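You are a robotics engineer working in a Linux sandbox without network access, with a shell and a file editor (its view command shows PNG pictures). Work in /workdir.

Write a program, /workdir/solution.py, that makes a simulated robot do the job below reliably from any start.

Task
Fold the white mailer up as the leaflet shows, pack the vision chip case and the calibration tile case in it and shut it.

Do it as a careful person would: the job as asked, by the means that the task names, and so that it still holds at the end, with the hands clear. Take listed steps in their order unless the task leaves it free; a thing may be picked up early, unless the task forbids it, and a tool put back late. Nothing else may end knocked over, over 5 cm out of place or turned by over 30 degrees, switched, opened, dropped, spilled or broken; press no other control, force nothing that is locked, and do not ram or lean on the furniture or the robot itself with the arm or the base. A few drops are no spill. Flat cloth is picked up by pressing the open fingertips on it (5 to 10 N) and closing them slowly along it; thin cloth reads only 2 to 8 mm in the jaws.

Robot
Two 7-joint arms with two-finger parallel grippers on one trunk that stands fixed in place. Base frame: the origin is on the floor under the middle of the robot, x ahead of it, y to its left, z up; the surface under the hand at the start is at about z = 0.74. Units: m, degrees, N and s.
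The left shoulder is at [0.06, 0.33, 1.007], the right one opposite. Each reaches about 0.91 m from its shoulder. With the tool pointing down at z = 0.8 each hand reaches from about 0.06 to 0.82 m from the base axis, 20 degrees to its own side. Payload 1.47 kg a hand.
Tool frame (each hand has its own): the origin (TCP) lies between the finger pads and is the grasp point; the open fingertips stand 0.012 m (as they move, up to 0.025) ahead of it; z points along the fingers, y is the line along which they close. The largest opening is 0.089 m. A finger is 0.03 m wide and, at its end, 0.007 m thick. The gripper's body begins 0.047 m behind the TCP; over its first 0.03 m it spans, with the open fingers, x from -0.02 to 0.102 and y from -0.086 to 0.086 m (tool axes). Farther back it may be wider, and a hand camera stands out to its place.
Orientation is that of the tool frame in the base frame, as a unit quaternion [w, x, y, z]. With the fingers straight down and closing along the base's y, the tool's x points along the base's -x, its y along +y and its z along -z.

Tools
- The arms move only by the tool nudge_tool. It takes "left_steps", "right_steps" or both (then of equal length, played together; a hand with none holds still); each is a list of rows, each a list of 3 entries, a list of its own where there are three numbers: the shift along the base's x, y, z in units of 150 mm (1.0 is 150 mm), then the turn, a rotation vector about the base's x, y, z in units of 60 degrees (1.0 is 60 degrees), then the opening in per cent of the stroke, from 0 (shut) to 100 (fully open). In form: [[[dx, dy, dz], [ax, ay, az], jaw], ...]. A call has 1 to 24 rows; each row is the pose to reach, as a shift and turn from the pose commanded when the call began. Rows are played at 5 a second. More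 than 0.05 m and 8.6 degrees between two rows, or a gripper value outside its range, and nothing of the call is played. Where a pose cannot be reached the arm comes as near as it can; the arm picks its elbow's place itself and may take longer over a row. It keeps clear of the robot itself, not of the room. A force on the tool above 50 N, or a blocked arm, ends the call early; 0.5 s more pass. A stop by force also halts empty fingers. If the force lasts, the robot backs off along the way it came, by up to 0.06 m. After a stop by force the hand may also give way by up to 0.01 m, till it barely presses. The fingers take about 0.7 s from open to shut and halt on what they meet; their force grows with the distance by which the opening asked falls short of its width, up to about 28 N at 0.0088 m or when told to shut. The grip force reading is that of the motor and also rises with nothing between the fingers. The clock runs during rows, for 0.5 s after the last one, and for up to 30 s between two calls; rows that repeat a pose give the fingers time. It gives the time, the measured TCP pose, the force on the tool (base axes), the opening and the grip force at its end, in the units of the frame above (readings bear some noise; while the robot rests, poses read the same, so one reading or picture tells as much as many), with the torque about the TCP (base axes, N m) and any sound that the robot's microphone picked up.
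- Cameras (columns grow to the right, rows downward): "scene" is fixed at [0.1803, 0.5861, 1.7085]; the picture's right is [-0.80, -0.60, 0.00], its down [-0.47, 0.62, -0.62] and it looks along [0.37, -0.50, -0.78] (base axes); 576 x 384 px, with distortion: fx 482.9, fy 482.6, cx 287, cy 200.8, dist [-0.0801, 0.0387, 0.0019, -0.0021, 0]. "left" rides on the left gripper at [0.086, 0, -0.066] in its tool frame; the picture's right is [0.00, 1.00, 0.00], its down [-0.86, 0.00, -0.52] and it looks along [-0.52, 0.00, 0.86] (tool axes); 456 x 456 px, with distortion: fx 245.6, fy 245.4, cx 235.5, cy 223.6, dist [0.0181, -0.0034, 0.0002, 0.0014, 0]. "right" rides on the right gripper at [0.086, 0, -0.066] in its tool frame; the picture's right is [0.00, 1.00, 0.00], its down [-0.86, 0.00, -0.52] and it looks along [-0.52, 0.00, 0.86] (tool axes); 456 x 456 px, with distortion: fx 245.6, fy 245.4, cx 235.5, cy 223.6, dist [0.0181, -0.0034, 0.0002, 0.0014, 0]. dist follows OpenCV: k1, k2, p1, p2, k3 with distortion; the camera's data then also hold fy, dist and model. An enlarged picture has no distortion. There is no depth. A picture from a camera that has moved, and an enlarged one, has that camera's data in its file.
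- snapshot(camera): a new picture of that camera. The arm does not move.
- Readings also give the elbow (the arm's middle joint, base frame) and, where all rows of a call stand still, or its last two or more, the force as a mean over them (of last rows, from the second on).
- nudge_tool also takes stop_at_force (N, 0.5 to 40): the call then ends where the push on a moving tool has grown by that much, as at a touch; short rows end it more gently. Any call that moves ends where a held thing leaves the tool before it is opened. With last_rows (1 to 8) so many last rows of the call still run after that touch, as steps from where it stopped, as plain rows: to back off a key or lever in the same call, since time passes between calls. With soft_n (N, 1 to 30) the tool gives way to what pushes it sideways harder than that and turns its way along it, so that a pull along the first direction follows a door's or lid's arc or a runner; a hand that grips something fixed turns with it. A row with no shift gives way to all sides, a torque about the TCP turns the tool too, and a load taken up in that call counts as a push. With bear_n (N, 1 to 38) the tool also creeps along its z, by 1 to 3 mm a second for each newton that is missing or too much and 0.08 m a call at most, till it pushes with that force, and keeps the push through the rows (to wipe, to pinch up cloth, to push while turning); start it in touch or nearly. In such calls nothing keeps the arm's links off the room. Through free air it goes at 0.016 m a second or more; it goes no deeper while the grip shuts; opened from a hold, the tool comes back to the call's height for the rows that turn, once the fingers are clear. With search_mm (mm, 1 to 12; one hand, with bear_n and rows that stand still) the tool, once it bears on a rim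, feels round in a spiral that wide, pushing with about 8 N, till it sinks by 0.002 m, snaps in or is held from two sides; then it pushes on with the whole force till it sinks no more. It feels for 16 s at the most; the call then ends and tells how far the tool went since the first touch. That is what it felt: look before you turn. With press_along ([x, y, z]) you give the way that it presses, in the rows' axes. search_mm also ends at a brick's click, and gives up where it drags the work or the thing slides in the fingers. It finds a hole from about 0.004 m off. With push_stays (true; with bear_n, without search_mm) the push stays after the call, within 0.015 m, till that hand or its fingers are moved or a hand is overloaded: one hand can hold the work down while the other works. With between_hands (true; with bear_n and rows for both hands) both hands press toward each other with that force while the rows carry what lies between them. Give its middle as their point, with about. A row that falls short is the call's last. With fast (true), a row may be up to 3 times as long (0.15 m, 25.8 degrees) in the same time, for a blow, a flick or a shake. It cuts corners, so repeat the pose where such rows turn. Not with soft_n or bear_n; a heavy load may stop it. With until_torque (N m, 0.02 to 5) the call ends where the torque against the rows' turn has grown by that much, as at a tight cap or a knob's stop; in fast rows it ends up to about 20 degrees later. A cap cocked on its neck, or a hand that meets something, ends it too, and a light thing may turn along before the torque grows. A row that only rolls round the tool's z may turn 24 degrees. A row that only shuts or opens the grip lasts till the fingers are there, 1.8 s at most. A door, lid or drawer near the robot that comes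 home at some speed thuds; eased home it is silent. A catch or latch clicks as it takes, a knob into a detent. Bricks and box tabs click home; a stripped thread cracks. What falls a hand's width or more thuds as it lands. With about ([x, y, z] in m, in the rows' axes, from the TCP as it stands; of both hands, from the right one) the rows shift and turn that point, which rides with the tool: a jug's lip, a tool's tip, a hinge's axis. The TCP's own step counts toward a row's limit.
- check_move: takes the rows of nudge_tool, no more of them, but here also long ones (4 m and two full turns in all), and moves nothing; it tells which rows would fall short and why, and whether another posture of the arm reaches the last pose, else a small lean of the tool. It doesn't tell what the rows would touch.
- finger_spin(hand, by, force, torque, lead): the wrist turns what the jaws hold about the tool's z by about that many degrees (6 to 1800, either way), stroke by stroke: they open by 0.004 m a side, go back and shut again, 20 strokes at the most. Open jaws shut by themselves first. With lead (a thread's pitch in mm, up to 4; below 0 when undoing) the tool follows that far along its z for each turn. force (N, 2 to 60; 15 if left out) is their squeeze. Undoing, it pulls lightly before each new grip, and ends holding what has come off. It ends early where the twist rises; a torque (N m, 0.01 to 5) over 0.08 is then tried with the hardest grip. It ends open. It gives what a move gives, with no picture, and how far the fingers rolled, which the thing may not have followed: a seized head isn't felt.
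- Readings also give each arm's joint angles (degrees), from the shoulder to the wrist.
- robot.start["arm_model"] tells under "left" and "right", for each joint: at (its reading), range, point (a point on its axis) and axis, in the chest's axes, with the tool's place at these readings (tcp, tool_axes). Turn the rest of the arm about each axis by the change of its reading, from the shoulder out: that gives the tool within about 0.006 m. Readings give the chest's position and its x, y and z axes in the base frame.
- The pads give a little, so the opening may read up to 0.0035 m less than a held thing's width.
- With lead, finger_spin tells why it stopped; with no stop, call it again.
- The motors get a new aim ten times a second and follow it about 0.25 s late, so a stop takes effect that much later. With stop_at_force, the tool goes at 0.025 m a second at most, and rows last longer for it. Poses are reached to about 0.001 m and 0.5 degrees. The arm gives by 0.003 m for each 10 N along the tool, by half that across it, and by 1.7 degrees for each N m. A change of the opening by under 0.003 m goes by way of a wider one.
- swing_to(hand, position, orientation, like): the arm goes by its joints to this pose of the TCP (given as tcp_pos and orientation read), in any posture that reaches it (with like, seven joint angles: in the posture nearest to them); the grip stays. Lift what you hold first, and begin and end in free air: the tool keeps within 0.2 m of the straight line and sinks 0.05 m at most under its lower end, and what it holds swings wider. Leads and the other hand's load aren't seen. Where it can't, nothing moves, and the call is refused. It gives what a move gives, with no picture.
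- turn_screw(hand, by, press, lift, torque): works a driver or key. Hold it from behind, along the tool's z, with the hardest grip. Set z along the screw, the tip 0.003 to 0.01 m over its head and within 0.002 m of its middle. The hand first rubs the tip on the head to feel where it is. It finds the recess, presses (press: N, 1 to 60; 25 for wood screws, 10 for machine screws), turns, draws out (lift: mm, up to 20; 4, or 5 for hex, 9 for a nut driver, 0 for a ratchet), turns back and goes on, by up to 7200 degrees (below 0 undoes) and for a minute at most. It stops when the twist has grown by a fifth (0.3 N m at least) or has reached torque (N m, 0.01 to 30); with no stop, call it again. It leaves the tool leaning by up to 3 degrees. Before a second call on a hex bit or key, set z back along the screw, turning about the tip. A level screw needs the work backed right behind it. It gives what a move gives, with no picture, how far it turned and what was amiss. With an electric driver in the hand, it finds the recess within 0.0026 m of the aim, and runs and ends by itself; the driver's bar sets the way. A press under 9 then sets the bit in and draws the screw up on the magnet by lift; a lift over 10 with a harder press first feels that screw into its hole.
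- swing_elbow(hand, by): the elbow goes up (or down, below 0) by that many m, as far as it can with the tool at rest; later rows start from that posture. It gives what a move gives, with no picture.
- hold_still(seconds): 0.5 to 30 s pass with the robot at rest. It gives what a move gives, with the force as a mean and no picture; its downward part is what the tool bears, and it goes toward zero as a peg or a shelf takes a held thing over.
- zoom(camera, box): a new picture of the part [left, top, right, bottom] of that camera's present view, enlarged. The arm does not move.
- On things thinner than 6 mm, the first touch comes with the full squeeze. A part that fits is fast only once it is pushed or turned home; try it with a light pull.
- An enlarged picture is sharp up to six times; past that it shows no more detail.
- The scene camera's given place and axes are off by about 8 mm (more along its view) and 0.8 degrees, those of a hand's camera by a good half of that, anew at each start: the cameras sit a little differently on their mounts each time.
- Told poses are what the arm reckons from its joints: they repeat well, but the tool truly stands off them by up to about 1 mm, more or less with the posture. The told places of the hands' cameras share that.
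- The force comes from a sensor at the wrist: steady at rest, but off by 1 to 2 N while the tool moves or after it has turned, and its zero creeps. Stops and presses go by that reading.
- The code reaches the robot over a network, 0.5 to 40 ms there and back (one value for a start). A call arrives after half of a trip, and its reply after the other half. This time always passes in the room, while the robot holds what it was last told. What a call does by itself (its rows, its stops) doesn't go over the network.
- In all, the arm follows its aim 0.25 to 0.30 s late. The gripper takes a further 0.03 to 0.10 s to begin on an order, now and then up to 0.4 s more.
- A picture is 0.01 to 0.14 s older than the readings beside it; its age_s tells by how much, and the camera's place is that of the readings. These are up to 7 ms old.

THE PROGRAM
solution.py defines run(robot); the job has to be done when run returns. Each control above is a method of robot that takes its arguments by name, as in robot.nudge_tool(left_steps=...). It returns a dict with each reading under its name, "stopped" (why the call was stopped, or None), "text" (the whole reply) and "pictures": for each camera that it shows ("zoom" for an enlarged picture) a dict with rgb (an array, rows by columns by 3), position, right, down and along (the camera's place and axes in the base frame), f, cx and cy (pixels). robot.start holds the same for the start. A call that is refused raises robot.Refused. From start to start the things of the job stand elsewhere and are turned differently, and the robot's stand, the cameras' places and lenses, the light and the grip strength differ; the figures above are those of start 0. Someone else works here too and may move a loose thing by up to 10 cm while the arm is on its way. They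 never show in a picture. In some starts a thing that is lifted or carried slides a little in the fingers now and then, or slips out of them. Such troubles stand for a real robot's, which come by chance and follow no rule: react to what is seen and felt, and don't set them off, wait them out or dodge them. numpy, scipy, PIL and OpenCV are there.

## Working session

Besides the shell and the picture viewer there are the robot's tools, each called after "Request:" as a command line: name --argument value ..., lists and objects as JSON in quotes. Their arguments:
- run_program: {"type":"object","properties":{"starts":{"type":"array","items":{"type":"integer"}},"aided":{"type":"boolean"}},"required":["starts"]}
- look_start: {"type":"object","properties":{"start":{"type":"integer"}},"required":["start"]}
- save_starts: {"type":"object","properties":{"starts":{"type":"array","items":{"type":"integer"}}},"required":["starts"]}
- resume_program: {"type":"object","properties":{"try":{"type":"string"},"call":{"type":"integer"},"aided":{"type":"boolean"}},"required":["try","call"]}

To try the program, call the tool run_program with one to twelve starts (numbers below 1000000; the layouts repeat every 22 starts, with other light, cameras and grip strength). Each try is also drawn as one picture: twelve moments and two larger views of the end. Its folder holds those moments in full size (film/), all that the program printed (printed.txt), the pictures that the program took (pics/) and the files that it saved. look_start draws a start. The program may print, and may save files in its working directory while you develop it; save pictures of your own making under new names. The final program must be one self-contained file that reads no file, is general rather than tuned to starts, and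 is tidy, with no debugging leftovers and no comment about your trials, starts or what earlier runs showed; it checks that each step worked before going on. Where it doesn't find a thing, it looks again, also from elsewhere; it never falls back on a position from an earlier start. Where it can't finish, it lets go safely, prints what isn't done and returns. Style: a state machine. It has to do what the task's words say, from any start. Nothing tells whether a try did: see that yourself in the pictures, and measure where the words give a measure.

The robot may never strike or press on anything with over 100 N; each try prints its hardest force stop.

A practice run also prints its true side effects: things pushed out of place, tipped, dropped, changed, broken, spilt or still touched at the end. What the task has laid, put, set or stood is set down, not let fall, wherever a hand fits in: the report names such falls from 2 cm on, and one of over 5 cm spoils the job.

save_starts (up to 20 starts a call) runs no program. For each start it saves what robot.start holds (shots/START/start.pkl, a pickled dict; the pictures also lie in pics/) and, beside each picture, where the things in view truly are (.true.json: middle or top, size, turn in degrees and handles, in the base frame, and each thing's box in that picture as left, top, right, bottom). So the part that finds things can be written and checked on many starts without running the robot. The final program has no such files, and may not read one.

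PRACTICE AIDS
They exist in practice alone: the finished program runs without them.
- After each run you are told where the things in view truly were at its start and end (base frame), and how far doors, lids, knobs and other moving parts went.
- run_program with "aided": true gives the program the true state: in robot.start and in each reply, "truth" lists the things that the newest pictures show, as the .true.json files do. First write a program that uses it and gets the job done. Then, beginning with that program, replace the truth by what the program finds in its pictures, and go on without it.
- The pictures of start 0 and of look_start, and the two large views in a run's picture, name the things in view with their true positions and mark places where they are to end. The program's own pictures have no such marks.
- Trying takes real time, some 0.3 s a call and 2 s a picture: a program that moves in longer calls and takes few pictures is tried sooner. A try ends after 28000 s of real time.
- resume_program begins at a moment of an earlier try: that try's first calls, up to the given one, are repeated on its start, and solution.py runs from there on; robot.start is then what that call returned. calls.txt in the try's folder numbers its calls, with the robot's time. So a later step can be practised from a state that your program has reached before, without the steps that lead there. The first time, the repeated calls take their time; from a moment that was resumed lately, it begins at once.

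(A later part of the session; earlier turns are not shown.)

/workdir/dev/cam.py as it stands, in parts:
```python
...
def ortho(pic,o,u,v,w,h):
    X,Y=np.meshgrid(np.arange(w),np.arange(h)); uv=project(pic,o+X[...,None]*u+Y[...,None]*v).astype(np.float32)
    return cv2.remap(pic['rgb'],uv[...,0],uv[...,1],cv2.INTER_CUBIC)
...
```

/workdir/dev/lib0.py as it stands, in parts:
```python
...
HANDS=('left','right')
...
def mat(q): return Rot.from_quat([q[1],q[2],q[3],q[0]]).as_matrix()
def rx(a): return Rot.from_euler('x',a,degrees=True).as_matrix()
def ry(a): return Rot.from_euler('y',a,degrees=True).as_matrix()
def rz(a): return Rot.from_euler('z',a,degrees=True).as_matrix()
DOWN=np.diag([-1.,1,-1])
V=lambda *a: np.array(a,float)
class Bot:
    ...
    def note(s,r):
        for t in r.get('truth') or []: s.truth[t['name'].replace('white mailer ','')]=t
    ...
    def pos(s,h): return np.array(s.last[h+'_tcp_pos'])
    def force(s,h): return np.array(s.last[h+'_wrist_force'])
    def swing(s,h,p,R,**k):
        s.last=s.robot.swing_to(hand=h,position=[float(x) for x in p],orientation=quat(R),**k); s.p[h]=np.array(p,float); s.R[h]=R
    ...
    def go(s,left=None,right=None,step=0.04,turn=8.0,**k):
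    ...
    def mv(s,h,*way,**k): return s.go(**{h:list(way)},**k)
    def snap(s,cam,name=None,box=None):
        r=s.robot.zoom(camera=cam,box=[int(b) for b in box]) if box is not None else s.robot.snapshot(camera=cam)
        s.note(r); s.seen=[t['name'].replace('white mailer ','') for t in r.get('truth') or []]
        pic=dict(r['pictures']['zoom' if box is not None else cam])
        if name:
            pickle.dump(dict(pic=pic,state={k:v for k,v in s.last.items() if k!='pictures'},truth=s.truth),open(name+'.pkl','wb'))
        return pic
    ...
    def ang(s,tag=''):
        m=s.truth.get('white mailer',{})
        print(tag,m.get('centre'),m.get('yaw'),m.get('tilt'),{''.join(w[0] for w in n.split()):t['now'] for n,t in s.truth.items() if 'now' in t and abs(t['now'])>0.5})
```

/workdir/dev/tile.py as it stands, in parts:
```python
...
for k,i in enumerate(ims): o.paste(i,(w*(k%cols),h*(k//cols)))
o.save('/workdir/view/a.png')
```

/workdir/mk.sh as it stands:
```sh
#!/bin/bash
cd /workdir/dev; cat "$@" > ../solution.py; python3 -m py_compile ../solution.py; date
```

Request:
run_program --starts '[8]' --aided true

```text
start 8: the program ran to its end; ended at 23 s after 17 calls; force stops 0; side effects: none; picture: runs/004_start8/film.png
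truly, at the start (base frame, m): white mailer middle [0.57, 0.041, 0.741], turned -92.0 degrees; vision chip case middle [0.654, 0.415, 0.749], turned 53.0 degrees; white mailer inside top [0.574, 0.041, 0.743], turned -92.0 degrees; calibration tile case middle [0.701, -0.238, 0.749], turned 135.0 degrees; white mailer left front ear middle [0.487, 0.17, 0.741], turned to -0.0 degrees (shut 90.0, open 0.0); white mailer left inner wall middle [0.578, 0.242, 0.741], turned to 0.0 degrees (shut 90.0, open 0.0); white mailer left wall top middle [0.576, 0.209, 0.741], turned to 0.0 degrees (shut 90.0, open 0.0); white mailer left outer wall middle [0.575, 0.175, 0.741], turned to -0.0 degrees (shut 90.0, open 0.0); white mailer right front ear middle [0.478, -0.082, 0.741], turned to -0.0 degrees (shut 90.0, open 0.0); white mailer right inner wall middle [0.563, -0.16, 0.741], turned to 0.0 degrees (shut 90.0, open 0.0); white mailer right wall top middle [0.565, -0.127, 0.741], turned to 0.0 degrees (shut 90.0, open 0.0); white mailer right outer wall middle [0.566, -0.093, 0.741], turned to -0.0 degrees (shut 90.0, open 0.0); white mailer front wall middle [0.481, 0.044, 0.741], turned to -0.0 degrees (shut 90.0, open 0.0); white mailer left back ear middle [0.663, 0.164, 0.741], turned to 0.0 degrees (shut 90.0, open 0.0); white mailer right back ear middle [0.654, -0.088, 0.741], turned to 0.0 degrees (shut 90.0, open 0.0); white mailer back wall middle [0.66, 0.038, 0.741], turned to -0.0 degrees (shut 90.0, open 0.0)
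truly, at the end (base frame, m): white mailer middle [0.57, 0.041, 0.741], turned -92.0 degrees; vision chip case middle [0.654, 0.415, 0.749], turned 53.0 degrees; white mailer inside top [0.574, 0.041, 0.743], turned -92.0 degrees; calibration tile case middle [0.701, -0.238, 0.749], turned 135.0 degrees; white mailer right inner wall middle [0.563, -0.16, 0.741], turned to 0.0 degrees (shut 90.0, open 0.0); white mailer right wall top middle [0.565, -0.127, 0.741], turned to 0.0 degrees (shut 90.0, open 0.0); white mailer right front ear middle [0.478, -0.082, 0.741], turned to -0.0 degrees (shut 90.0, open 0.0); white mailer right outer wall middle [0.566, -0.093, 0.741], turned to -0.0 degrees (shut 90.0, open 0.0); white mailer right back ear middle [0.654, -0.088, 0.741], turned to 0.0 degrees (shut 90.0, open 0.0); white mailer front wall middle [0.481, 0.044, 0.741], turned to -0.0 degrees (shut 90.0, open 0.0); white mailer left front ear middle [0.487, 0.17, 0.741], turned to -0.0 degrees (shut 90.0, open 0.0); white mailer left outer wall middle [0.575, 0.175, 0.741], turned to -0.0 degrees (shut 90.0, open 0.0); white mailer left wall top middle [0.576, 0.209, 0.741], turned to 0.0 degrees (shut 90.0, open 0.0); white mailer left inner wall middle [0.578, 0.242, 0.741], turned to 0.0 degrees (shut 90.0, open 0.0); white mailer back wall middle [0.66, 0.038, 0.741], turned to -0.0 degrees (shut 90.0, open 0.0); white mailer right lid wing middle [0.745, -0.08, 0.741], turned to 0.0 degrees (shut 90.0, open 0.0)
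truly, parts that move: white mailer left front ear turns from 90 (shut) to 0 (open) degrees: -0 at the start, -0 to -0 on the way, -0 at the end; white mailer left inner wall turns from 90 (shut) to 0 (open) degrees: 0 at the start, 0 to 0 on the way, 0 at the end; white mailer left wall top turns from 90 (shut) to 0 (open) degrees: 0 at the start, 0 to 0 on the way, 0 at the end; white mailer left outer wall turns from 90 (shut) to 0 (open) degrees: -0 at the start, -0 to -0 on the way, -0 at the end; white mailer right front ear turns from 90 (shut) to 0 (open) degrees: -0 at the start, -0 to -0 on the way, -0 at the end; white mailer right inner wall turns from 90 (shut) to 0 (open) degrees: 0 at the start, 0 to 0 on the way, 0 at the end; white mailer right wall top turns from 90 (shut) to 0 (open) degrees: 0 at the start, 0 to 0 on the way, 0 at the end; white mailer right outer wall turns from 90 (shut) to 0 (open) degrees: -0 at the start, -0 to -0 on the way, -0 at the end
[75.0, -35.2, -57.2, 127.8, -30.0, 75.2, -148.4] [38.3, 0.0, -15.9, 111.5, -0.3, 68.6, 22.5] [0.0649, 0.482, 1.2631] [0.1091, -0.31, 1.2999]
[2.5, -7.6, 1.3, 111.6, 0.3, 75.8, 3.6] [38.3, 0.0, -15.9, 111.5, -0.3, 68.6, 22.4] [0.0729, 0.3282, 1.3042] [0.1079, -0.31, 1.2999]
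 t 11.0 l [ 499.7  149.4 1069.1] F[ 0.7 -0.7  1.8] w0.089 r [ 500.  -150.  1000.2] F[-1.  -1.9 -0.1] w0.089
[-0.7, -4.5, -1.7, 120.6, 60.8, 78.8, 66.3] [38.3, 0.0, -15.9, 111.5, -0.3, 68.6, 22.4] [0.0891, 0.3321, 1.3029] [0.1079, -0.31, 1.2999]
 t 12.4 l [ 499.7  149.6 1069. ] F[ 0.8 -0.7  1.7] w0.089 r [ 500.  -150.  1000.3] F[-1.1 -2.  -0.1] w0.089
[-0.7, -4.5, -1.7, 120.6, 60.8, 78.8, 66.2] [38.3, 0.0, -15.9, 111.5, -0.3, 68.6, 22.4] [0.0891, 0.3321, 1.3029] [0.1079, -0.31, 1.2999]
 t 14.2 l [ 499.7  149.5 1069. ] F[ 0.8 -0.7  1.8] w0.089 r [ 500.  -150.  1000.3] F[-1.2 -2.   0. ] w0.0442
[-0.7, -4.5, -1.7, 120.6, 60.8, 78.8, 66.2] [38.3, 0.0, -15.9, 111.5, -0.3, 68.6, 22.4] [0.0891, 0.3321, 1.3029] [0.1079, -0.31, 1.2999]
 t 16.0 l [ 499.7  149.5 1069. ] F[ 0.8 -0.7  1.7] w0.089 r [ 500.  -150.  1000.3] F[-1.1 -2.   0. ] w0.0
[-0.7, -4.5, -1.7, 120.6, 60.8, 78.8, 66.2] [38.3, 0.0, -15.9, 111.5, -0.3, 68.6, 22.4] [0.0891, 0.3321, 1.3029] [0.1079, -0.31, 1.2999]
 t 19.6 l [ 499.7  149.5 1069. ] F[ 0.8 -0.8  1.6] w0.089 r [ 499.9 -150.2 1000.3] F[-0.8 -1.3  0. ] w0.089
[-0.7, -4.5, -1.7, 120.6, 60.8, 78.8, 66.2] [36.4, -0.2, -14.0, 111.7, -0.3, 68.3, 112.5] [0.0891, 0.3321, 1.3029] [0.1081, -0.311, 1.2999]
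 t 21.4 l [ 499.7  149.5 1069. ] F[ 1.  -0.8  1.7] w0.089 r [ 500.  -150.2 1000.3] F[-0.6 -1.4 -0.1] w0.0445
[-0.7, -4.5, -1.7, 120.6, 60.8, 78.8, 66.2] [36.4, -0.2, -14.0, 111.7, -0.3, 68.3, 112.5] [0.0891, 0.3321, 1.3029] [0.1081, -0.311, 1.2999]
 t 23.2 l [ 499.7  149.5 1069. ] F[ 0.9 -0.8  1.6] w0.089 r [ 500.  -150.1 1000.3] F[-0.8 -1.3  0. ] w0.0
[-0.7, -4.5, -1.7, 120.6, 60.8, 78.8, 66.2] [36.4, -0.2, -14.0, 111.7, -0.3, 68.3, 112.5] [0.0891, 0.3321, 1.3029] [0.1081, -0.311, 1.2999]
36.94912624359131
```

```bash
cd /workdir; cat > /tmp/a.py <<'E'
import sys; sys.path.insert(0,'dev')
from cam import *; from lib0 import *
from PIL import Image
out=[]
for nm in ['g-90_100','g-90_50','g-90_0','g0_0','g0_all','g-90_all']:
    d=pickle.load(open(f'runs/004_start8/{nm}.pkl','rb'));p=d['pic'];c=np.array(d['state']['right_tcp_pos'])
    k=1 if 'all' not in nm else 3
    s=0.00025*k;n=600
    im=ortho(p,c+V(-.075*k,0.008,.11*k),V(s,0,0),V(0,0,-s),n,n)
    for i in range(16):
        ov=im.copy();cv2.line(ov,(i*40+20,0),(i*40+20,n),(0,255,255));cv2.line(ov,(0,i*40),(n,i*40),(0,255,255)); im=cv2.addWeighted(im,.8,ov,.2,0)
    im=(255*(im/255.)**.6).astype(np.uint8)
    for i in range(16):
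        cv2.putText(im,str((i-7)*10*k),(i*40+21,10),0,.35,(255,255,0));cv2.putText(im,str((11-i)*10*k),(0,i*40-1),0,.35,(255,255,0))
    out.append(im)
Image.fromarray(np.vstack([np.hstack(out[:3]),np.hstack(out[3:])])).save('view/a.png')
E
python3 /tmp/a.py
```

```text
(no output)
```

View /workdir/view/a.png

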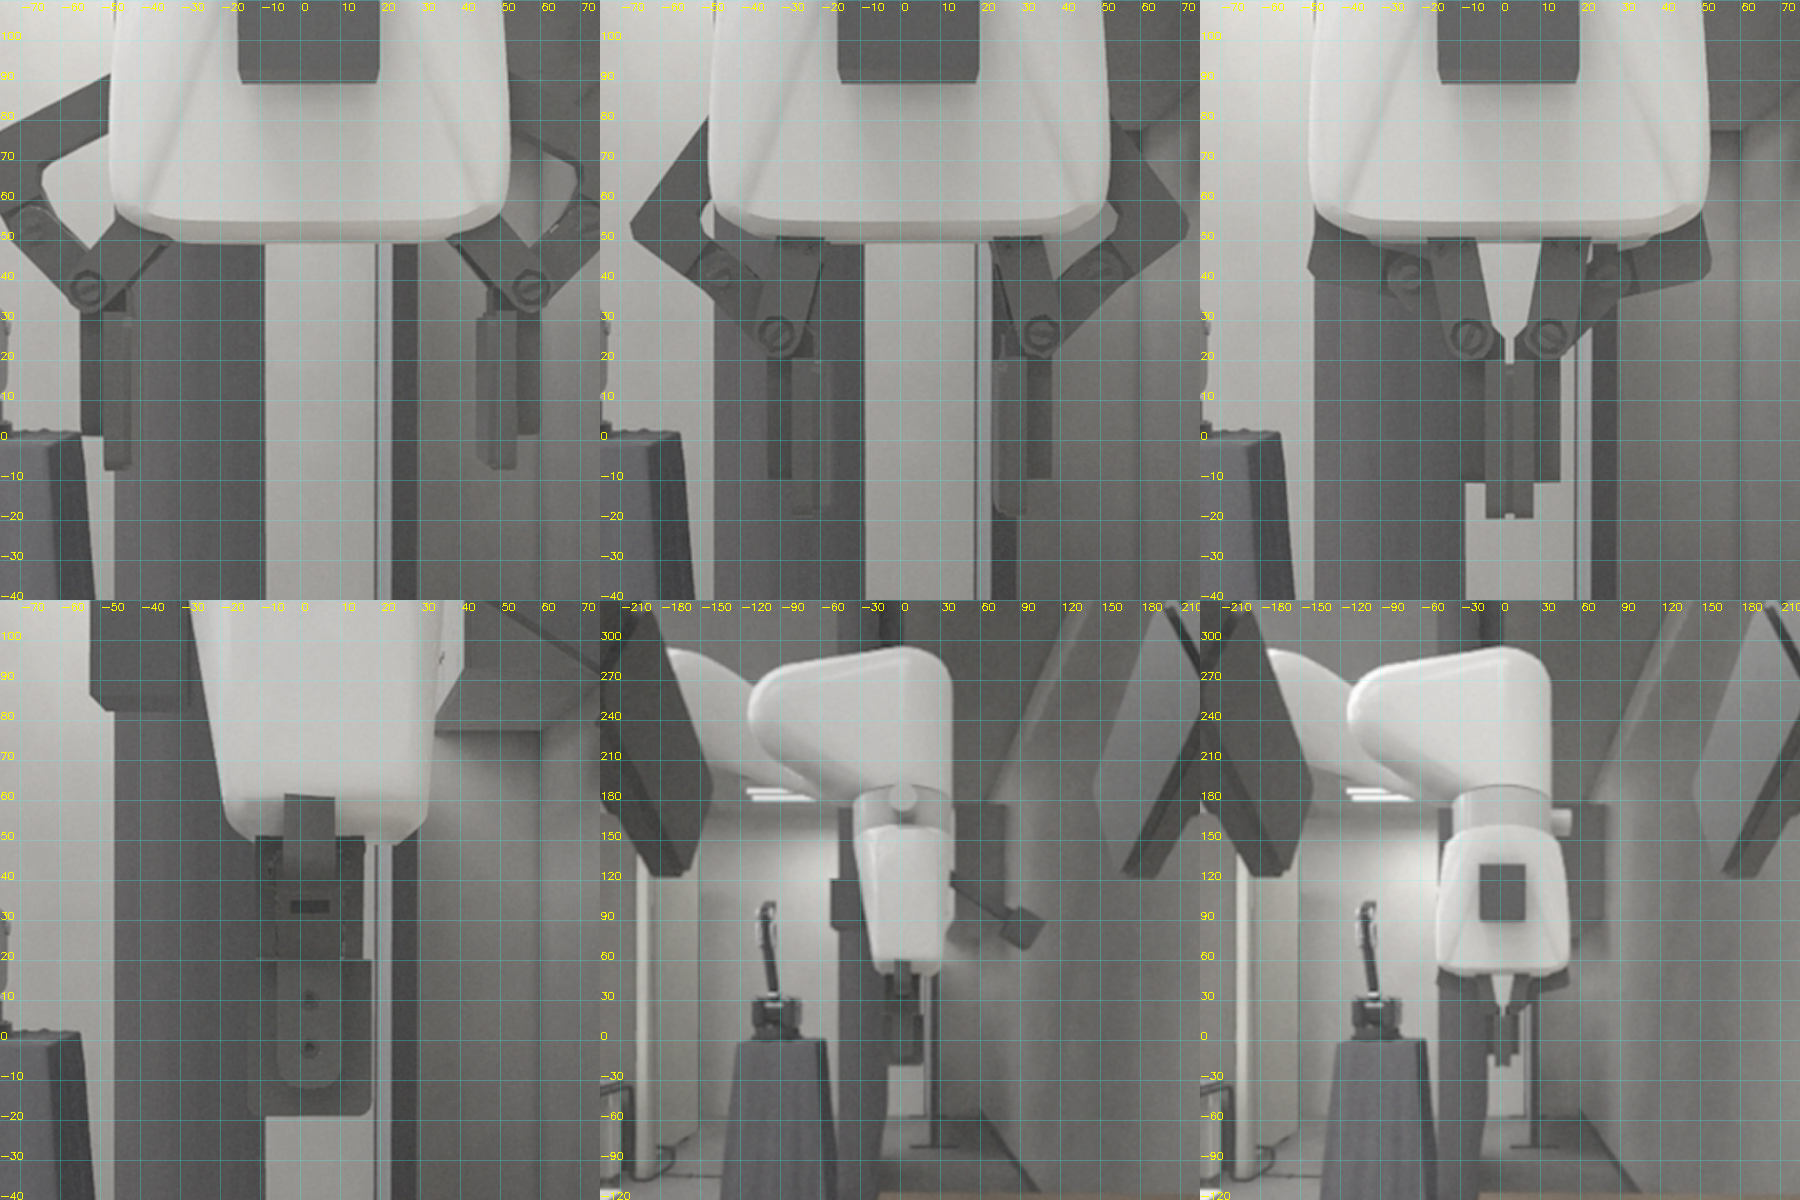

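```bash
cd /workdir; cat >> dev/lib0.py <<'E'
def tiplen(j): return -30.4+np.sqrt(55**2-(j*0.4445-9.5)**2)
class Frame:
    """mm in the mailer's frame, z from the table"""
    def __init__(s,b): s.b=b; s.update(); s.z={'left':0.74,'right':0.74}
    def update(s):
        m=s.b.truth['white mailer']; s.c=np.array(m['centre']); s.M=rz(m['yaw'])
    def w(s,h,tip,R,j):
        Rw=s.M@R
        return (V(s.c[0],s.c[1],s.z[h])+s.M@np.array(tip,float)/1000-Rw[:,2]*tiplen(j)/1000,Rw,j)
    def tip(s,h):
        b=s.b; R=mat(b.last[h+'_orientation'])
        return s.M.T@(b.pos(h)+R[:,2]*tiplen(b.last[h+'_grip_width']/0.000889)/1000-V(s.c[0],s.c[1],s.z[h]))*1000
    def f(s,h): return s.M.T@s.b.force(h)
    def show(s,tag=''):
        s.b.ang(f"{tag} t{s.b.last['clock']} "+' '.join(f"{h[0]}{s.tip(h).round(1)} F{s.f(h).round(1)}" for h in HANDS))
RO=rz(180)@DOWN; LO=DOWN
sin=lambda a:np.sin(np.radians(a)); cos=lambda a:np.cos(np.radians(a))
def ready(b):
    b.swing('right',V(0.5,-0.25,1.0),rz(90)@DOWN,like=[10,0,0,90,0,90,90])
    b.swing('left',V(0.5,0.3,1.0),rz(-90)@DOWN,like=[0,0,0,90,0,90,90])
E
cat > dev/e3.py <<'E'
def run(robot):
    b=Bot(robot); F=Frame(b); ready(b); print(b.last['left_joint angles'],b.last['right_joint angles'])
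    L=lambda tip,R=LO,j=0:F.w('left',tip,R,j)
    Rr=lambda tip,R=RO,j=0:F.w('right',tip,R,j)
    HL=ry(-20)@LO
    b.go(left=[L((-20,0,60),HL,70),L((-20,0,14),HL,70)],right=[Rr((50,-135,60)),Rr((50,-135,6))]); F.show('near')
    b.mv('right',Rr((50,-135,-5)),step=0.002,stop_at_force=3); F.show('table')
    b.mv('right',Rr((50,-135,0.7))); F.show()
    b.mv('left',L((-20,0,-5),HL,70),step=0.002,stop_at_force=3); F.show('base')
    t=F.tip('left'); b.mv('left',L((-20,0,t[2]-4),HL,70)); F.show('hold')
    for y in (-128,-127,-126,-125):
        b.mv('right',Rr((50,y,0.7))); F.show()
    r=59.5
    for a in (3,6,10,15,20,30,40,50,60):
        b.mv('right',Rr((50,-59-6.3-r*cos(a)-1.4*sin(a),0.7+r*sin(a)-min(a/10,4)))); F.show(a)
    def P(a): return Rr((50,-59-6.3-55*cos(a)-1.4*sin(a),1.4+55*sin(a)-1.4*cos(a)))
    for a in (75,90): b.mv('right',P(a)); F.show(a)
    for top in (90,110,130):
        b.mv('right',*[P(a) for a in range(90,top+1,10)]); F.show(top)
        for a in range(top-10,39,-10): b.mv('right',P(a)); F.show(a)
        b.last=robot.hold_still(seconds=5); b.note(b.last); F.show('5s')
        b.mv('right',*[P(a) for a in range(50,90,10)])
E
./mk.sh lib0.py e3.py
```

```text
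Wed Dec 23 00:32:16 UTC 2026
```

Request:
run_program --starts '[8]' --aided true

```text
start 8: the program ran to its end; ended at 70 s after 52 calls; force stops 0; side effects: loan box is still touched; picture: runs/005_start8/film.png
truly, at the start (base frame, m): white mailer middle [0.57, 0.041, 0.741], turned -92.0 degrees; vision chip case middle [0.654, 0.415, 0.749], turned 53.0 degrees; white mailer inside top [0.574, 0.041, 0.743], turned -92.0 degrees; calibration tile case middle [0.701, -0.238, 0.749], turned 135.0 degrees; white mailer left front ear middle [0.487, 0.17, 0.741], turned to -0.0 degrees (shut 90.0, open 0.0); white mailer left inner wall middle [0.578, 0.242, 0.741], turned to 0.0 degrees (shut 90.0, open 0.0); white mailer left wall top middle [0.576, 0.209, 0.741], turned to 0.0 degrees (shut 90.0, open 0.0); white mailer left outer wall middle [0.575, 0.175, 0.741], turned to -0.0 degrees (shut 90.0, open 0.0); white mailer right front ear middle [0.478, -0.082, 0.741], turned to -0.0 degrees (shut 90.0, open 0.0); white mailer right inner wall middle [0.563, -0.16, 0.741], turned to 0.0 degrees (shut 90.0, open 0.0); white mailer right wall top middle [0.565, -0.127, 0.741], turned to 0.0 degrees (shut 90.0, open 0.0); white mailer right outer wall middle [0.566, -0.093, 0.741], turned to -0.0 degrees (shut 90.0, open 0.0); white mailer front wall middle [0.481, 0.044, 0.741], turned to -0.0 degrees (shut 90.0, open 0.0); white mailer left back ear middle [0.663, 0.164, 0.741], turned to 0.0 degrees (shut 90.0, open 0.0); white mailer right back ear middle [0.654, -0.088, 0.741], turned to 0.0 degrees (shut 90.0, open 0.0); white mailer back wall middle [0.66, 0.038, 0.741], turned to -0.0 degrees (shut 90.0, open 0.0)
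truly, at the end (base frame, m): white mailer middle [0.571, 0.041, 0.741], turned -92.0 degrees; vision chip case middle [0.654, 0.415, 0.749], turned 53.0 degrees; white mailer inside top [0.575, 0.041, 0.743], turned -92.0 degrees; calibration tile case middle [0.701, -0.238, 0.749], turned 135.0 degrees; white mailer front wall middle [0.482, 0.044, 0.741], turned to 0.0 degrees (shut 90.0, open 0.0); white mailer back wall middle [0.66, 0.038, 0.741], turned to 0.0 degrees (shut 90.0, open 0.0); white mailer right front ear middle [0.478, -0.082, 0.742], turned to 0.0 degrees (shut 90.0, open 0.0); white mailer left outer wall middle [0.575, 0.175, 0.741], turned to 0.0 degrees (shut 90.0, open 0.0); white mailer left back ear middle [0.663, 0.164, 0.741], turned to 0.0 degrees (shut 90.0, open 0.0); white mailer left front ear middle [0.487, 0.17, 0.742], turned to 0.0 degrees (shut 90.0, open 0.0); white mailer right outer wall middle [0.566, -0.093, 0.741], turned to 0.0 degrees (shut 90.0, open 0.0); white mailer left wall top middle [0.577, 0.209, 0.742], turned to -0.0 degrees (shut 90.0, open 0.0); white mailer right wall top middle [0.565, -0.127, 0.742], turned to -0.0 degrees (shut 90.0, open 0.0); white mailer left inner wall middle [0.578, 0.242, 0.742], turned to -0.0 degrees (shut 90.0, open 0.0); white mailer right back ear middle [0.655, -0.088, 0.742], turned to 0.0 degrees (shut 90.0, open 0.0); white mailer lid middle [0.748, 0.035, 0.741], turned to -0.0 degrees (shut 90.0, open 0.0)
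truly, parts that move: white mailer left front ear turns from 90 (shut) to 0 (open) degrees: -0 at the start, -0 to -0 on the way, 0 at the end; white mailer left inner wall turns from 90 (shut) to 0 (open) degrees: 0 at the start, 0 to 0 on the way, -0 at the end; white mailer left wall top turns from 90 (shut) to 0 (open) degrees: 0 at the start, 0 to 0 on the way, -0 at the end; white mailer left outer wall turns from 90 (shut) to 0 (open) degrees: -0 at the start, -0 to -0 on the way, 0 at the end; white mailer right front ear turns from 90 (shut) to 0 (open) degrees: -0 at the start, -0 to -0 on the way, 0 at the end; white mailer right inner wall turns from 90 (shut) to 0 (open) degrees: 0 at the start, 0 to 0 on the way, -0 at the end; white mailer right wall top turns from 90 (shut) to 0 (open) degrees: 0 at the start, 0 to 0 on the way, -0 at the end; white mailer right outer wall turns from 90 (shut) to 0 (open) degrees: -0 at the start, -0 to -0 on the way, 0 at the end
4 -1.   6.1] r[  49.5 -108.5   35.7] F[-0.   0.3  0. ] [0.571, 0.041, 0.741] -92.0 0 {}
110 t42.4 l[-20.1   0.8   8.7] F[-1.4 -0.9  6.3] r[ 49.6 -48.3  53. ] F[ 0.1 -0.1  0.1] [0.571, 0.041, 0.741] -92.0 0 {}
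100 t43.1 l[-20.1   0.8   8.7] F[-1.3 -0.6  6. ] r[ 49.8 -57.8  55.2] F[0.1 0.4 0.2] [0.571, 0.041, 0.741] -92.0 0 {}
90 t43.9 l[-20.1   0.8   8.7] F[-1.3 -0.8  5.9] r[ 49.7 -67.8  56. ] F[-0.   0.2  0.2] [0.571, 0.041, 0.741] -92.0 0 {}
80 t44.6 l[-20.1   0.8   8.7] F[-1.4 -0.7  5.9] r[ 50.1 -76.6  55.4] F[-0.   0.1 -0.1] [0.571, 0.041, 0.741] -92.0 0 {}
70 t45.4 l[-20.1   0.8   8.7] F[-1.4 -0.9  6.1] r[ 50.  -86.1  52.8] F[-0.   0.1  0. ] [0.571, 0.041, 0.741] -92.0 0 {}
60 t46.2 l[-20.1   0.8   8.7] F[-1.1 -0.5  5.9] r[ 50.  -94.3  48.2] F[-0.   0.3  0.1] [0.571, 0.041, 0.741] -92.0 0 {}
50 t46.9 l[-20.1   0.8   8.7] F[-1.2 -0.7  6. ] r[  49.7 -102.3   43.1] F[-0.   0.1  0. ] [0.571, 0.041, 0.741] -92.0 0 {}
40 t47.7 l[-20.1   0.8   8.7] F[-1.4 -1.   6.2] r[  50.  -108.6   35.9] F[-0.2  0.1  0.4] [0.571, 0.041, 0.741] -92.0 0 {}
5s t53.2 l[-20.1   0.8   8.7] F[-1.2 -0.7  5.9] r[  50.3 -108.8   35.4] F[0.1 0.1 0.2] [0.571, 0.041, 0.741] -92.0 0 {}
130 t56.1 l[-20.3   1.    8.8] F[-1.2 -1.   6.2] r[ 50.3 -31.2  44.3] F[-0.1  0.2 -0.2] [0.571, 0.041, 0.741] -92.0 0 {}
120 t56.9 l[-20.3   1.    8.8] F[-1.  -0.9  5.9] r[ 49.7 -40.2  48.6] F[-0.1  0.2  0. ] [0.571, 0.041, 0.741] -92.0 0 {}
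110 t57.6 l[-20.2   1.    8.8] F[-1.1 -0.6  5.5] r[ 49.9 -48.6  52.8] F[ 0.  -0.1  0.1] [0.571, 0.041, 0.741] -92.0 0 {}
100 t58.4 l[-20.2   1.    8.8] F[-1.  -0.9  5.9] r[ 50.4 -58.   55.5] F[0.1 0.  0.1] [0.571, 0.041, 0.741] -92.0 0 {}
90 t59.2 l[-20.2   1.    8.8] F[-1.  -0.9  6.1] r[ 49.7 -67.4  55.8] F[-0.   0.3  0.1] [0.571, 0.041, 0.741] -92.0 0 {}
80 t59.9 l[-20.2   1.    8.8] F[-1.1 -0.9  6. ] r[ 50.1 -76.6  55. ] F[ 0.1  0.3 -0.1] [0.571, 0.041, 0.741] -92.0 0 {}
70 t60.7 l[-20.2   1.    8.8] F[-1.  -1.3  6.4] r[ 49.3 -86.1  52.8] F[-0.   0.3  0.1] [0.571, 0.041, 0.741] -92.0 0 {}
60 t61.5 l[-20.2   1.    8.8] F[-1.1 -0.8  5.8] r[ 50.  -94.3  48.2] F[-0.   0.3  0.1] [0.571, 0.041, 0.741] -92.0 0 {}
50 t62.2 l[-20.2   1.    8.8] F[-1.1 -0.9  5.9] r[  49.7 -101.9   42.2] F[-0.   0.3  0.2] [0.571, 0.041, 0.741] -92.0 0 {}
40 t63.0 l[-20.2   1.    8.8] F[-1.  -0.8  5.8] r[  50.4 -108.7   35.4] F[0.1 0.1 0.2] [0.571, 0.041, 0.741] -92.0 0 {}
5s t68.5 l[-20.2   1.    8.8] F[-0.9 -0.8  6. ] r[  50.3 -108.5   35.5] F[-0.   0.2  0.1] [0.571, 0.041, 0.741] -92.0 0 {}
```

```bash
cd /workdir; cat $(ls -d runs/* | tail -1)/printed.txt | tr -s ' '
```

```text
[3.8, -6.7, 0.1, 118.9, -0.1, 67.7, 94.0] [16.7, -5.4, -6.0, 117.4, -0.8, 67.9, 101.0]
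near t13.5 l[-19.8 0. 14.5] F[0.1 1.1 2.3] r[ 49.5 -134.9 5.6] F[ 1.2 -0.7 -0.1] [0.57, 0.041, 0.741] -92.0 0 {}
table t15.3 l[-20.2 -0.4 14.2] F[0.3 1. 1.7] r[ 49.4 -134.8 -5.5] F[ 0. -0.1 0.1] [0.57, 0.041, 0.741] -92.0 0 {}
 t16.0 l[-20.3 -0.4 14.2] F[0.2 1.2 1.7] r[ 50.4 -135.9 0.5] F[-0.2 0.1 -0.1] [0.57, 0.041, 0.741] -92.0 0 {}
 ! 17.6 ["stopped in row 5 (left hand): the force on the tool changed by as much as was asked; the commanded pose now lies on the row's line, as far along as the tool got"]
base t17.6 l[-20.3 0.2 9. ] F[0.1 0. 0.4] r[ 50.2 -135.7 0.7] F[0. 0. 0.] [0.571, 0.041, 0.741] -92.0 0 {}
hold t18.3 l[-20.3 0.7 8.7] F[-1.5 -1.5 6.2] r[ 50.2 -135.8 0.8] F[-0. 0.1 0.1] [0.571, 0.041, 0.741] -92.0 0 {}
 t19.1 l[-20.3 0.7 8.7] F[-1.4 -1.6 6.4] r[ 50.3 -128.5 0.6] F[-0.2 -0. 0. ] [0.571, 0.041, 0.741] -92.0 0 {}
 t19.8 l[-20.3 0.7 8.7] F[-1.6 -1.4 6.2] r[ 49.8 -128. 1. ] F[-0.1 -0.1 0.1] [0.571, 0.041, 0.741] -92.0 0 {}
 t20.6 l[-20.2 0.7 8.7] F[-1.5 -1.4 6.2] r[ 49.4 -127. 1. ] F[-0.1 0.1 0. ] [0.571, 0.041, 0.741] -92.0 0 {}
 t21.4 l[-20.2 0.7 8.7] F[-1.4 -1.3 6.2] r[ 49.8 -125.7 0.9] F[ 0. -0.4 0.4] [0.571, 0.041, 0.741] -92.0 0 {}
3 t22.1 l[-20.2 0.7 8.7] F[-1.5 -1.4 6.3] r[ 49.9 -125. 3.3] F[-0.1 0.1 -0.1] [0.571, 0.041, 0.741] -92.0 0 {}
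6 t22.9 l[-20.2 0.7 8.7] F[-1.4 -1.2 6.2] r[ 49.6 -125.2 6.1] F[-0. 0.1 0. ] [0.571, 0.041, 0.741] -92.0 0 {}
10 t23.6 l[-20.2 0.7 8.7] F[-1.4 -1.3 6. ] r[ 49.5 -125. 10.2] F[0.1 0.1 0. ] [0.571, 0.041, 0.741] -92.0 0 {}
15 t24.4 l[-20.2 0.7 8.7] F[-1.5 -1.4 6.1] r[ 50. -123.8 14.7] F[-0. 0.1 0.1] [0.571, 0.041, 0.741] -92.0 0 {}
20 t25.2 l[-20.2 0.7 8.7] F[-1.5 -1.5 6.2] r[ 49.3 -122.3 18.9] F[ 0.1 0. -0.1] [0.571, 0.041, 0.741] -92.0 0 {}
30 t25.9 l[-20.2 0.7 8.7] F[-1.4 -1.3 6.2] r[ 49.9 -118.1 27.7] F[ 0. 0. -0.2] [0.571, 0.041, 0.741] -92.0 0 {}
40 t26.7 l[-20.2 0.7 8.7] F[-1.3 -1.1 6. ] r[ 49.6 -112.1 35.3] F[0.1 0.2 0.1] [0.571, 0.041, 0.741] -92.0 0 {}
50 t27.5 l[-20.2 0.7 8.7] F[-1.5 -1.2 5.9] r[ 50. -104.9 42.5] F[ 0. 0. -0.1] [0.571, 0.041, 0.741] -92.0 0 {}
60 t28.2 l[-20.2 0.7 8.7] F[-1.5 -1.2 6. ] r[ 49.5 -96.6 48. ] F[-0.1 0.1 0. ] [0.571, 0.041, 0.741] -92.0 0 {}
75 t29.0 l[-20.2 0.7 8.7] F[-1.6 -1.3 6.4] r[ 49.2 -81. 54.4] F[-0.1 0.1 0. ] [0.571, 0.041, 0.741] -92.0 0 {}
90 t29.7 l[-20.2 0.7 8.7] F[-1.6 -1.4 6.4] r[ 50.2 -67.5 56.3] F[-0.3 -0.1 0.2] [0.571, 0.041, 0.741] -92.0 0 {}
90 t30.5 l[-20.2 0.7 8.7] F[-1.4 -1. 6.2] r[ 49.8 -67.5 56.8] F[-0. 0.1 0. ] [0.571, 0.041, 0.741] -92.0 0 {}
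80 t31.3 l[-20.2 0.8 8.7] F[-1.4 -0.8 5.5] r[ 49.7 -77.1 55.2] F[ 0.1 -0.2 0.3] [0.571, 0.041, 0.741] -92.0 0 {}
70 t32.0 l[-20.2 0.8 8.7] F[-1.3 -1. 6.1] r[ 50.4 -85.9 52.2] F[-0.2 0.1 0. ] [0.571, 0.041, 0.741] -92.0 0 {}
60 t32.8 l[-20.2 0.8 8.7] F[-1.5 -1.4 6.4] r[ 49.6 -94.8 49.3] F[-0.1 0.3 -0.2] [0.571, 0.041, 0.741] -92.0 0 {}
50 t33.5 l[-20.2 0.8 8.7] F[-1.4 -1. 6.1] r[ 49.6 -102.1 42.3] F[ 0. -0.2 -0.1] [0.571, 0.041, 0.741] -92.0 0 {}
40 t34.3 l[-20.2 0.8 8.7] F[-1.4 -1. 6.1] r[ 49.3 -108.7 35.6] F[-0. 0.2 0.1] [0.571, 0.041, 0.741] -92.0 0 {}
5s t39.8 l[-20.1 0.8 8.7] F[-1.4 -1. 6.1] r[ 49.5 -108.5 35.7] F[-0. 0.3 0. ] [0.571, 0.041, 0.741] -92.0 0 {}
110 t42.4 l[-20.1 0.8 8.7] F[-1.4 -0.9 6.3] r[ 49.6 -48.3 53. ] F[ 0.1 -0.1 0.1] [0.571, 0.041, 0.741] -92.0 0 {}
100 t43.1 l[-20.1 0.8 8.7] F[-1.3 -0.6 6. ] r[ 49.8 -57.8 55.2] F[0.1 0.4 0.2] [0.571, 0.041, 0.741] -92.0 0 {}
90 t43.9 l[-20.1 0.8 8.7] F[-1.3 -0.8 5.9] r[ 49.7 -67.8 56. ] F[-0. 0.2 0.2] [0.571, 0.041, 0.741] -92.0 0 {}
80 t44.6 l[-20.1 0.8 8.7] F[-1.4 -0.7 5.9] r[ 50.1 -76.6 55.4] F[-0. 0.1 -0.1] [0.571, 0.041, 0.741] -92.0 0 {}
70 t45.4 l[-20.1 0.8 8.7] F[-1.4 -0.9 6.1] r[ 50. -86.1 52.8] F[-0. 0.1 0. ] [0.571, 0.041, 0.741] -92.0 0 {}
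60 t46.2 l[-20.1 0.8 8.7] F[-1.1 -0.5 5.9] r[ 50. -94.3 48.2] F[-0. 0.3 0.1] [0.571, 0.041, 0.741] -92.0 0 {}
50 t46.9 l[-20.1 0.8 8.7] F[-1.2 -0.7 6. ] r[ 49.7 -102.3 43.1] F[-0. 0.1 0. ] [0.571, 0.041, 0.741] -92.0 0 {}
40 t47.7 l[-20.1 0.8 8.7] F[-1.4 -1. 6.2] r[ 50. -108.6 35.9] F[-0.2 0.1 0.4] [0.571, 0.041, 0.741] -92.0 0 {}
5s t53.2 l[-20.1 0.8 8.7] F[-1.2 -0.7 5.9] r[ 50.3 -108.8 35.4] F[0.1 0.1 0.2] [0.571, 0.041, 0.741] -92.0 0 {}
130 t56.1 l[-20.3 1. 8.8] F[-1.2 -1. 6.2] r[ 50.3 -31.2 44.3] F[-0.1 0.2 -0.2] [0.571, 0.041, 0.741] -92.0 0 {}
120 t56.9 l[-20.3 1. 8.8] F[-1. -0.9 5.9] r[ 49.7 -40.2 48.6] F[-0.1 0.2 0. ] [0.571, 0.041, 0.741] -92.0 0 {}
110 t57.6 l[-20.2 1. 8.8] F[-1.1 -0.6 5.5] r[ 49.9 -48.6 52.8] F[ 0. -0.1 0.1] [0.571, 0.041, 0.741] -92.0 0 {}
100 t58.4 l[-20.2 1. 8.8] F[-1. -0.9 5.9] r[ 50.4 -58. 55.5] F[0.1 0. 0.1] [0.571, 0.041, 0.741] -92.0 0 {}
90 t59.2 l[-20.2 1. 8.8] F[-1. -0.9 6.1] r[ 49.7 -67.4 55.8] F[-0. 0.3 0.1] [0.571, 0.041, 0.741] -92.0 0 {}
80 t59.9 l[-20.2 1. 8.8] F[-1.1 -0.9 6. ] r[ 50.1 -76.6 55. ] F[ 0.1 0.3 -0.1] [0.571, 0.041, 0.741] -92.0 0 {}
70 t60.7 l[-20.2 1. 8.8] F[-1. -1.3 6.4] r[ 49.3 -86.1 52.8] F[-0. 0.3 0.1] [0.571, 0.041, 0.741] -92.0 0 {}
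60 t61.5 l[-20.2 1. 8.8] F[-1.1 -0.8 5.8] r[ 50. -94.3 48.2] F[-0. 0.3 0.1] [0.571, 0.041, 0.741] -92.0 0 {}
50 t62.2 l[-20.2 1. 8.8] F[-1.1 -0.9 5.9] r[ 49.7 -101.9 42.2] F[-0. 0.3 0.2] [0.571, 0.041, 0.741] -92.0 0 {}
40 t63.0 l[-20.2 1. 8.8] F[-1. -0.8 5.8] r[ 50.4 -108.7 35.4] F[0.1 0.1 0.2] [0.571, 0.041, 0.741] -92.0 0 {}
5s t68.5 l[-20.2 1. 8.8] F[-0.9 -0.8 6. ] r[ 50.3 -108.5 35.5] F[-0. 0.2 0.1] [0.571, 0.041, 0.741] -92.0 0 {}
```

```bash
cd /workdir; cat >> dev/lib0.py <<'E'
import builtins,re,io
def print(*a):
    s=io.StringIO(); builtins.print(*a,file=s)
    open('log.txt','a').write(re.sub(' +',' ',s.getvalue()).replace('[ ','[').replace(' ]',']').replace("'",''))
E
cat > dev/e3.py <<'E'
def run(robot):
    b=Bot(robot); F=Frame(b); ready(b); t0=time.time()
    L=lambda tip,R=LO,j=0:F.w('left',tip,R,j)
    Rr=lambda tip,R=RO,j=0:F.w('right',tip,R,j)
    HL=ry(-20)@LO
    b.go(left=[L((-20,0,60),HL,70),L((-20,0,11),HL,70)],right=[Rr((50,-135,60)),Rr((50,-131,1.5))]); F.show('near'); print(time.time()-t0)
    b.mv('left',*[(None,)]*5,bear_n=15,push_stays=True); F.show('hold'); print(time.time()-t0)
    b.mv('right',Rr((50,-120,1.5)),step=0.001,stop_at_force=2); F.show('edge')
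    r=-F.tip('right')[1]-59-6.3-1.0; print(r)
    for a in (0,3,6,10,20,30,40,50,60):
        b.mv('right',Rr((50,-59-6.3-r*cos(a)-1.4*sin(a),1.5+r*sin(a)-min(a/10,4)))); F.show(a)
    def P(a): return Rr((50,-59-6.3-55*cos(a)-1.4*sin(a),1.4+55*sin(a)-1.4*cos(a)))
    print(time.time()-t0)
    if b.truth['front wall']['now']<20: return
    for a in (75,): b.mv('right',P(a)); F.show(a)
    for top in (90,120):
        b.mv('right',*[P(a) for a in range(90,top+1,10)]); F.show(top)
        for a in range(top-15,top-61,-15): b.mv('right',P(a)); F.show(a)
        b.last=robot.hold_still(seconds=3); b.note(b.last); F.show('3s')
        b.mv('right',*[P(a) for a in range(top-50,90,10)])
    print(time.time()-t0)
E
cat > lg.sh <<'E'
#!/bin/bash
cd /workdir; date; d=$(ls -d runs/* | tail -1); echo $d; cut -c1-${1:-230} $d/log.txt
E
chmod +x lg.sh; ./mk.sh lib0.py e3.py
```

```text
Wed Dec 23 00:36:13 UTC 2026
```

Request:
run_program --starts '[8]' --aided true

```text
start 8: the program ran to its end; ended at 24 s after 14 calls; force stops 0; side effects: loan box is still touched; picture: runs/006_start8/film.png
truly, at the start (base frame, m): white mailer middle [0.57, 0.041, 0.741], turned -92.0 degrees; vision chip case middle [0.654, 0.415, 0.749], turned 53.0 degrees; white mailer inside top [0.574, 0.041, 0.743], turned -92.0 degrees; calibration tile case middle [0.701, -0.238, 0.749], turned 135.0 degrees; white mailer left front ear middle [0.487, 0.17, 0.741], turned to -0.0 degrees (shut 90.0, open 0.0); white mailer left inner wall middle [0.578, 0.242, 0.741], turned to 0.0 degrees (shut 90.0, open 0.0); white mailer left wall top middle [0.576, 0.209, 0.741], turned to 0.0 degrees (shut 90.0, open 0.0); white mailer left outer wall middle [0.575,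 0.175, 0.741], turned to -0.0 degrees (shut 90.0, open 0.0); white mailer right front ear middle [0.478, -0.082, 0.741], turned to -0.0 degrees (shut 90.0, open 0.0); white mailer right inner wall middle [0.563, -0.16, 0.741], turned to 0.0 degrees (shut 90.0, open 0.0); white mailer right wall top middle [0.565, -0.127, 0.741], turned to 0.0 degrees (shut 90.0, open 0.0); white mailer right outer wall middle [0.566, -0.093, 0.741], turned to -0.0 degrees (shut 90.0, open 0.0); white mailer front wall middle [0.481, 0.044, 0.741], turned to -0.0 degrees (shut 90.0, open 0.0); white mailer left back ear middle [0.663, 0.164, 0.741], turned to 0.0 degrees (shut 90.0, open 0.0); white mailer right back ear middle [0.654, -0.088, 0.741], turned to 0.0 degrees (shut 90.0, open 0.0); white mailer back wall middle [0.66, 0.038, 0.741], turned to -0.0 degrees (shut 90.0, open 0.0)
truly, at the end (base frame, m): white mailer middle [0.572, 0.04, 0.741], turned -92.0 degrees; vision chip case middle [0.654, 0.415, 0.749], turned 53.0 degrees; white mailer inside top [0.576, 0.04, 0.743], turned -92.0 degrees; calibration tile case middle [0.701, -0.238, 0.749], turned 135.0 degrees; white mailer front wall middle [0.483, 0.043, 0.741], turned to 0.0 degrees (shut 90.0, open 0.0); white mailer back wall middle [0.661, 0.037, 0.741], turned to 0.0 degrees (shut 90.0, open 0.0); white mailer right front ear middle [0.479, -0.083, 0.742], turned to 0.0 degrees (shut 90.0, open 0.0); white mailer left outer wall middle [0.576, 0.174, 0.742], turned to 0.0 degrees (shut 90.0, open 0.0); white mailer left back ear middle [0.664, 0.163, 0.742], turned to 0.0 degrees (shut 90.0, open 0.0); white mailer left front ear middle [0.488, 0.169, 0.742], turned to 0.0 degrees (shut 90.0, open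 0.0); white mailer left wall top middle [0.577, 0.208, 0.742], turned to -0.0 degrees (shut 90.0, open 0.0); white mailer right outer wall middle [0.567, -0.094, 0.741], turned to 0.0 degrees (shut 90.0, open 0.0); white mailer right back ear middle [0.656, -0.089, 0.742], turned to 0.0 degrees (shut 90.0, open 0.0); white mailer left inner wall middle [0.579, 0.241, 0.742], turned to -0.0 degrees (shut 90.0, open 0.0); white mailer lid middle [0.749, 0.034, 0.742], turned to -0.0 degrees (shut 90.0, open 0.0); white mailer right inner wall middle [0.565, -0.161, 0.742], turned to 0.0 degrees (shut 90.0, open 0.0)
truly, parts that move: white mailer left front ear turns from 90 (shut) to 0 (open) degrees: -0 at the start, -0 to -0 on the way, 0 at the end; white mailer left inner wall turns from 90 (shut) to 0 (open) degrees: 0 at the start, 0 to 0 on the way, -0 at the end; white mailer left wall top turns from 90 (shut) to 0 (open) degrees: 0 at the start, 0 to 0 on the way, -0 at the end; white mailer left outer wall turns from 90 (shut) to 0 (open) degrees: -0 at the start, -0 to -0 on the way, 0 at the end; white mailer right front ear turns from 90 (shut) to 0 (open) degrees: -0 at the start, -0 to -0 on the way, 0 at the end; white mailer right inner wall turns from 90 (shut) to 0 (open) degrees: 0 at the start, 0 to 0 on the way, 0 at the end; white mailer right wall top turns from 90 (shut) to 0 (open) degrees: 0 at the start, 0 to 0 on the way, 0 at the end; white mailer right outer wall turns from 90 (shut) to 0 (open) degrees: -0 at the start, -0 to -0 on the way, 0 at the end
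```

```bash
cd /workdir; ./lg.sh
```

```text
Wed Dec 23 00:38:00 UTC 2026
runs/006_start8
near t13.5 l[-19.4 0.1 11.7] F[-0. 1.1 2.1] r[49.4 -131.1 1.8] F[1.2 -0.7 0.1] [0.57, 0.041, 0.741] -92.0 0 {}
4.040338754653931
hold t15.1 l[-17.4 2.3 8.1] F[-3.3 -1.2 14.8] r[50. -131.7 1.9] F[1.4 -0.9 0.] [0.572, 0.04, 0.741] -92.0 0 {}
7.550774335861206
 ! 17.6 ["stopped in row 10 (right hand): the force on the tool changed by as much as was asked; the commanded pose now lies on the rows line, as far along as the tool got"]
edge t17.6 l[-17.4 2.3 8.1] F[-3.2 -1.3 14.9] r[49.8 -123.3 2.9] F[0.1 0.6 1.1] [0.572, 0.04, 0.741] -92.0 0 {}
57.0356226272189
0 t18.4 l[-17.4 2.2 8.1] F[-3.2 -1.2 14.6] r[49.8 -123.5 2.2] F[0.5 -2. 4.1] [0.572, 0.04, 0.741] -92.0 0 {}
3 t19.1 l[-17.4 2.2 8.1] F[-3.3 -1.4 14.9] r[50.2 -123.1 3.2] F[-0.7 -1.2 2.3] [0.572, 0.04, 0.741] -92.0 0 {}
6 t19.9 l[-17.4 2.2 8.2] F[-3.3 -1.3 14.8] r[50.4 -122.1 5.4] F[0.1 0. 0.] [0.572, 0.04, 0.741] -92.0 0 {}
10 t20.6 l[-17.4 2.3 8.1] F[-3.3 -1.4 15.] r[50.3 -122.4 9.3] F[0.1 0. 0.2] [0.572, 0.04, 0.741] -92.0 0 {}
20 t21.4 l[-17.3 2.3 8.1] F[-3.1 -1.4 14.8] r[50.2 -119.9 17.4] F[-0.1 0.1 0.] [0.572, 0.04, 0.741] -92.0 0 {}
30 t22.2 l[-17.3 2.3 8.1] F[-3.1 -1.3 14.8] r[49.7 -116.1 26.1] F[-0. 0.1 0.] [0.572, 0.04, 0.741] -92.0 0 {}
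40 t22.9 l[-17.3 2.3 8.1] F[-3.2 -1.3 14.7] r[50.7 -110.3 33.1] F[0.1 -0.1 -0.1] [0.572, 0.04, 0.741] -92.0 0 {}
50 t23.7 l[-17.3 2.3 8.1] F[-3.2 -1.4 14.8] r[50.3 -103.8 39.8] F[-0.1 0.1 -0.1] [0.572, 0.04, 0.741] -92.0 0 {}
60 t24.4 l[-17.3 2.3 8.1] F[-3.2 -1.4 15.] r[50.7 -95.3 45.4] F[0.1 0.1 -0.1] [0.572, 0.04, 0.741] -92.0 0 {}
31.638671875
```

```bash
cd /workdir; cat > dev/e4.py <<'E'
def run(robot):
    b=Bot(robot); F=Frame(b); ready(b); t0=time.time()
    L=lambda tip,R=LO,j=0:F.w('left',tip,R,j)
    Rr=lambda tip,R=RO,j=0:F.w('right',tip,R,j)
    for nm,R,j,z in (('shut',RO,0,0),('y30',ry(30)@RO,0,7.5),('x30',rx(30)@RO,0,3.2),('open',RO,100,0)):
        b.mv('right',Rr((200,100,40),R,j),Rr((200,100,z+6),R,j))
        b.mv('right',Rr((200,100,z-3),R,j),step=0.001,stop_at_force=2); F.show(nm)
        t=F.tip('right')[2]
        b.mv('right',Rr((200,100,t-2),R,j)); F.show(nm)
    b.mv('right',Rr((200,100,40),R,j)); print(time.time()-t0)
    HL=ry(-20)@LO
    def pad(y,z,tilt):
        R=rx(tilt)@RO
        return Rr(V(50,y,z)+rx(tilt)@V(0,44.45,0),R,100)
    b.go(left=[L((-20,0,60),HL,70),L((-20,0,11),HL,70)],right=[pad(-125,40,10),pad(-125,3,10)]); F.show('near'); print(time.time()-t0)
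    b.mv('left',*[(None,)]*5,bear_n=15,push_stays=True); F.show('hold'); print(time.time()-t0)
    F.update()
    b.mv('right',pad(-115,3,10),step=0.001,stop_at_force=2); F.show('edge')
    b.snap('right','edge')
    r=-(F.tip('right')[1]-44.45*cos(10))-59-1.0; print(r)
    for a in (0,3,6,10,20,30,45,60):
        b.mv('right',pad(-59-r*cos(a),3+r*sin(a)-min(a/4,10),10)); F.show(a)
    def P(a): return pad(-59-50*cos(a)-1.4*sin(a),2.4+50*sin(a)-1.4*cos(a),10)
    print(time.time()-t0)
    if b.truth['front wall']['now']<20: return
    for a in (75,): b.mv('right',P(a)); F.show(a)
    for top in (90,120):
        b.mv('right',*[P(a) for a in range(90,top+1,10)]); F.show(top)
        for a in range(top-15,top-61,-15): b.mv('right',P(a)); F.show(a)
        b.last=robot.hold_still(seconds=3); b.note(b.last); F.show('3s')
        b.mv('right',*[P(a) for a in range(top-50,90,10)])
    print(time.time()-t0)
E
./mk.sh lib0.py e4.py
```

```text
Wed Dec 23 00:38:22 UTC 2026
```

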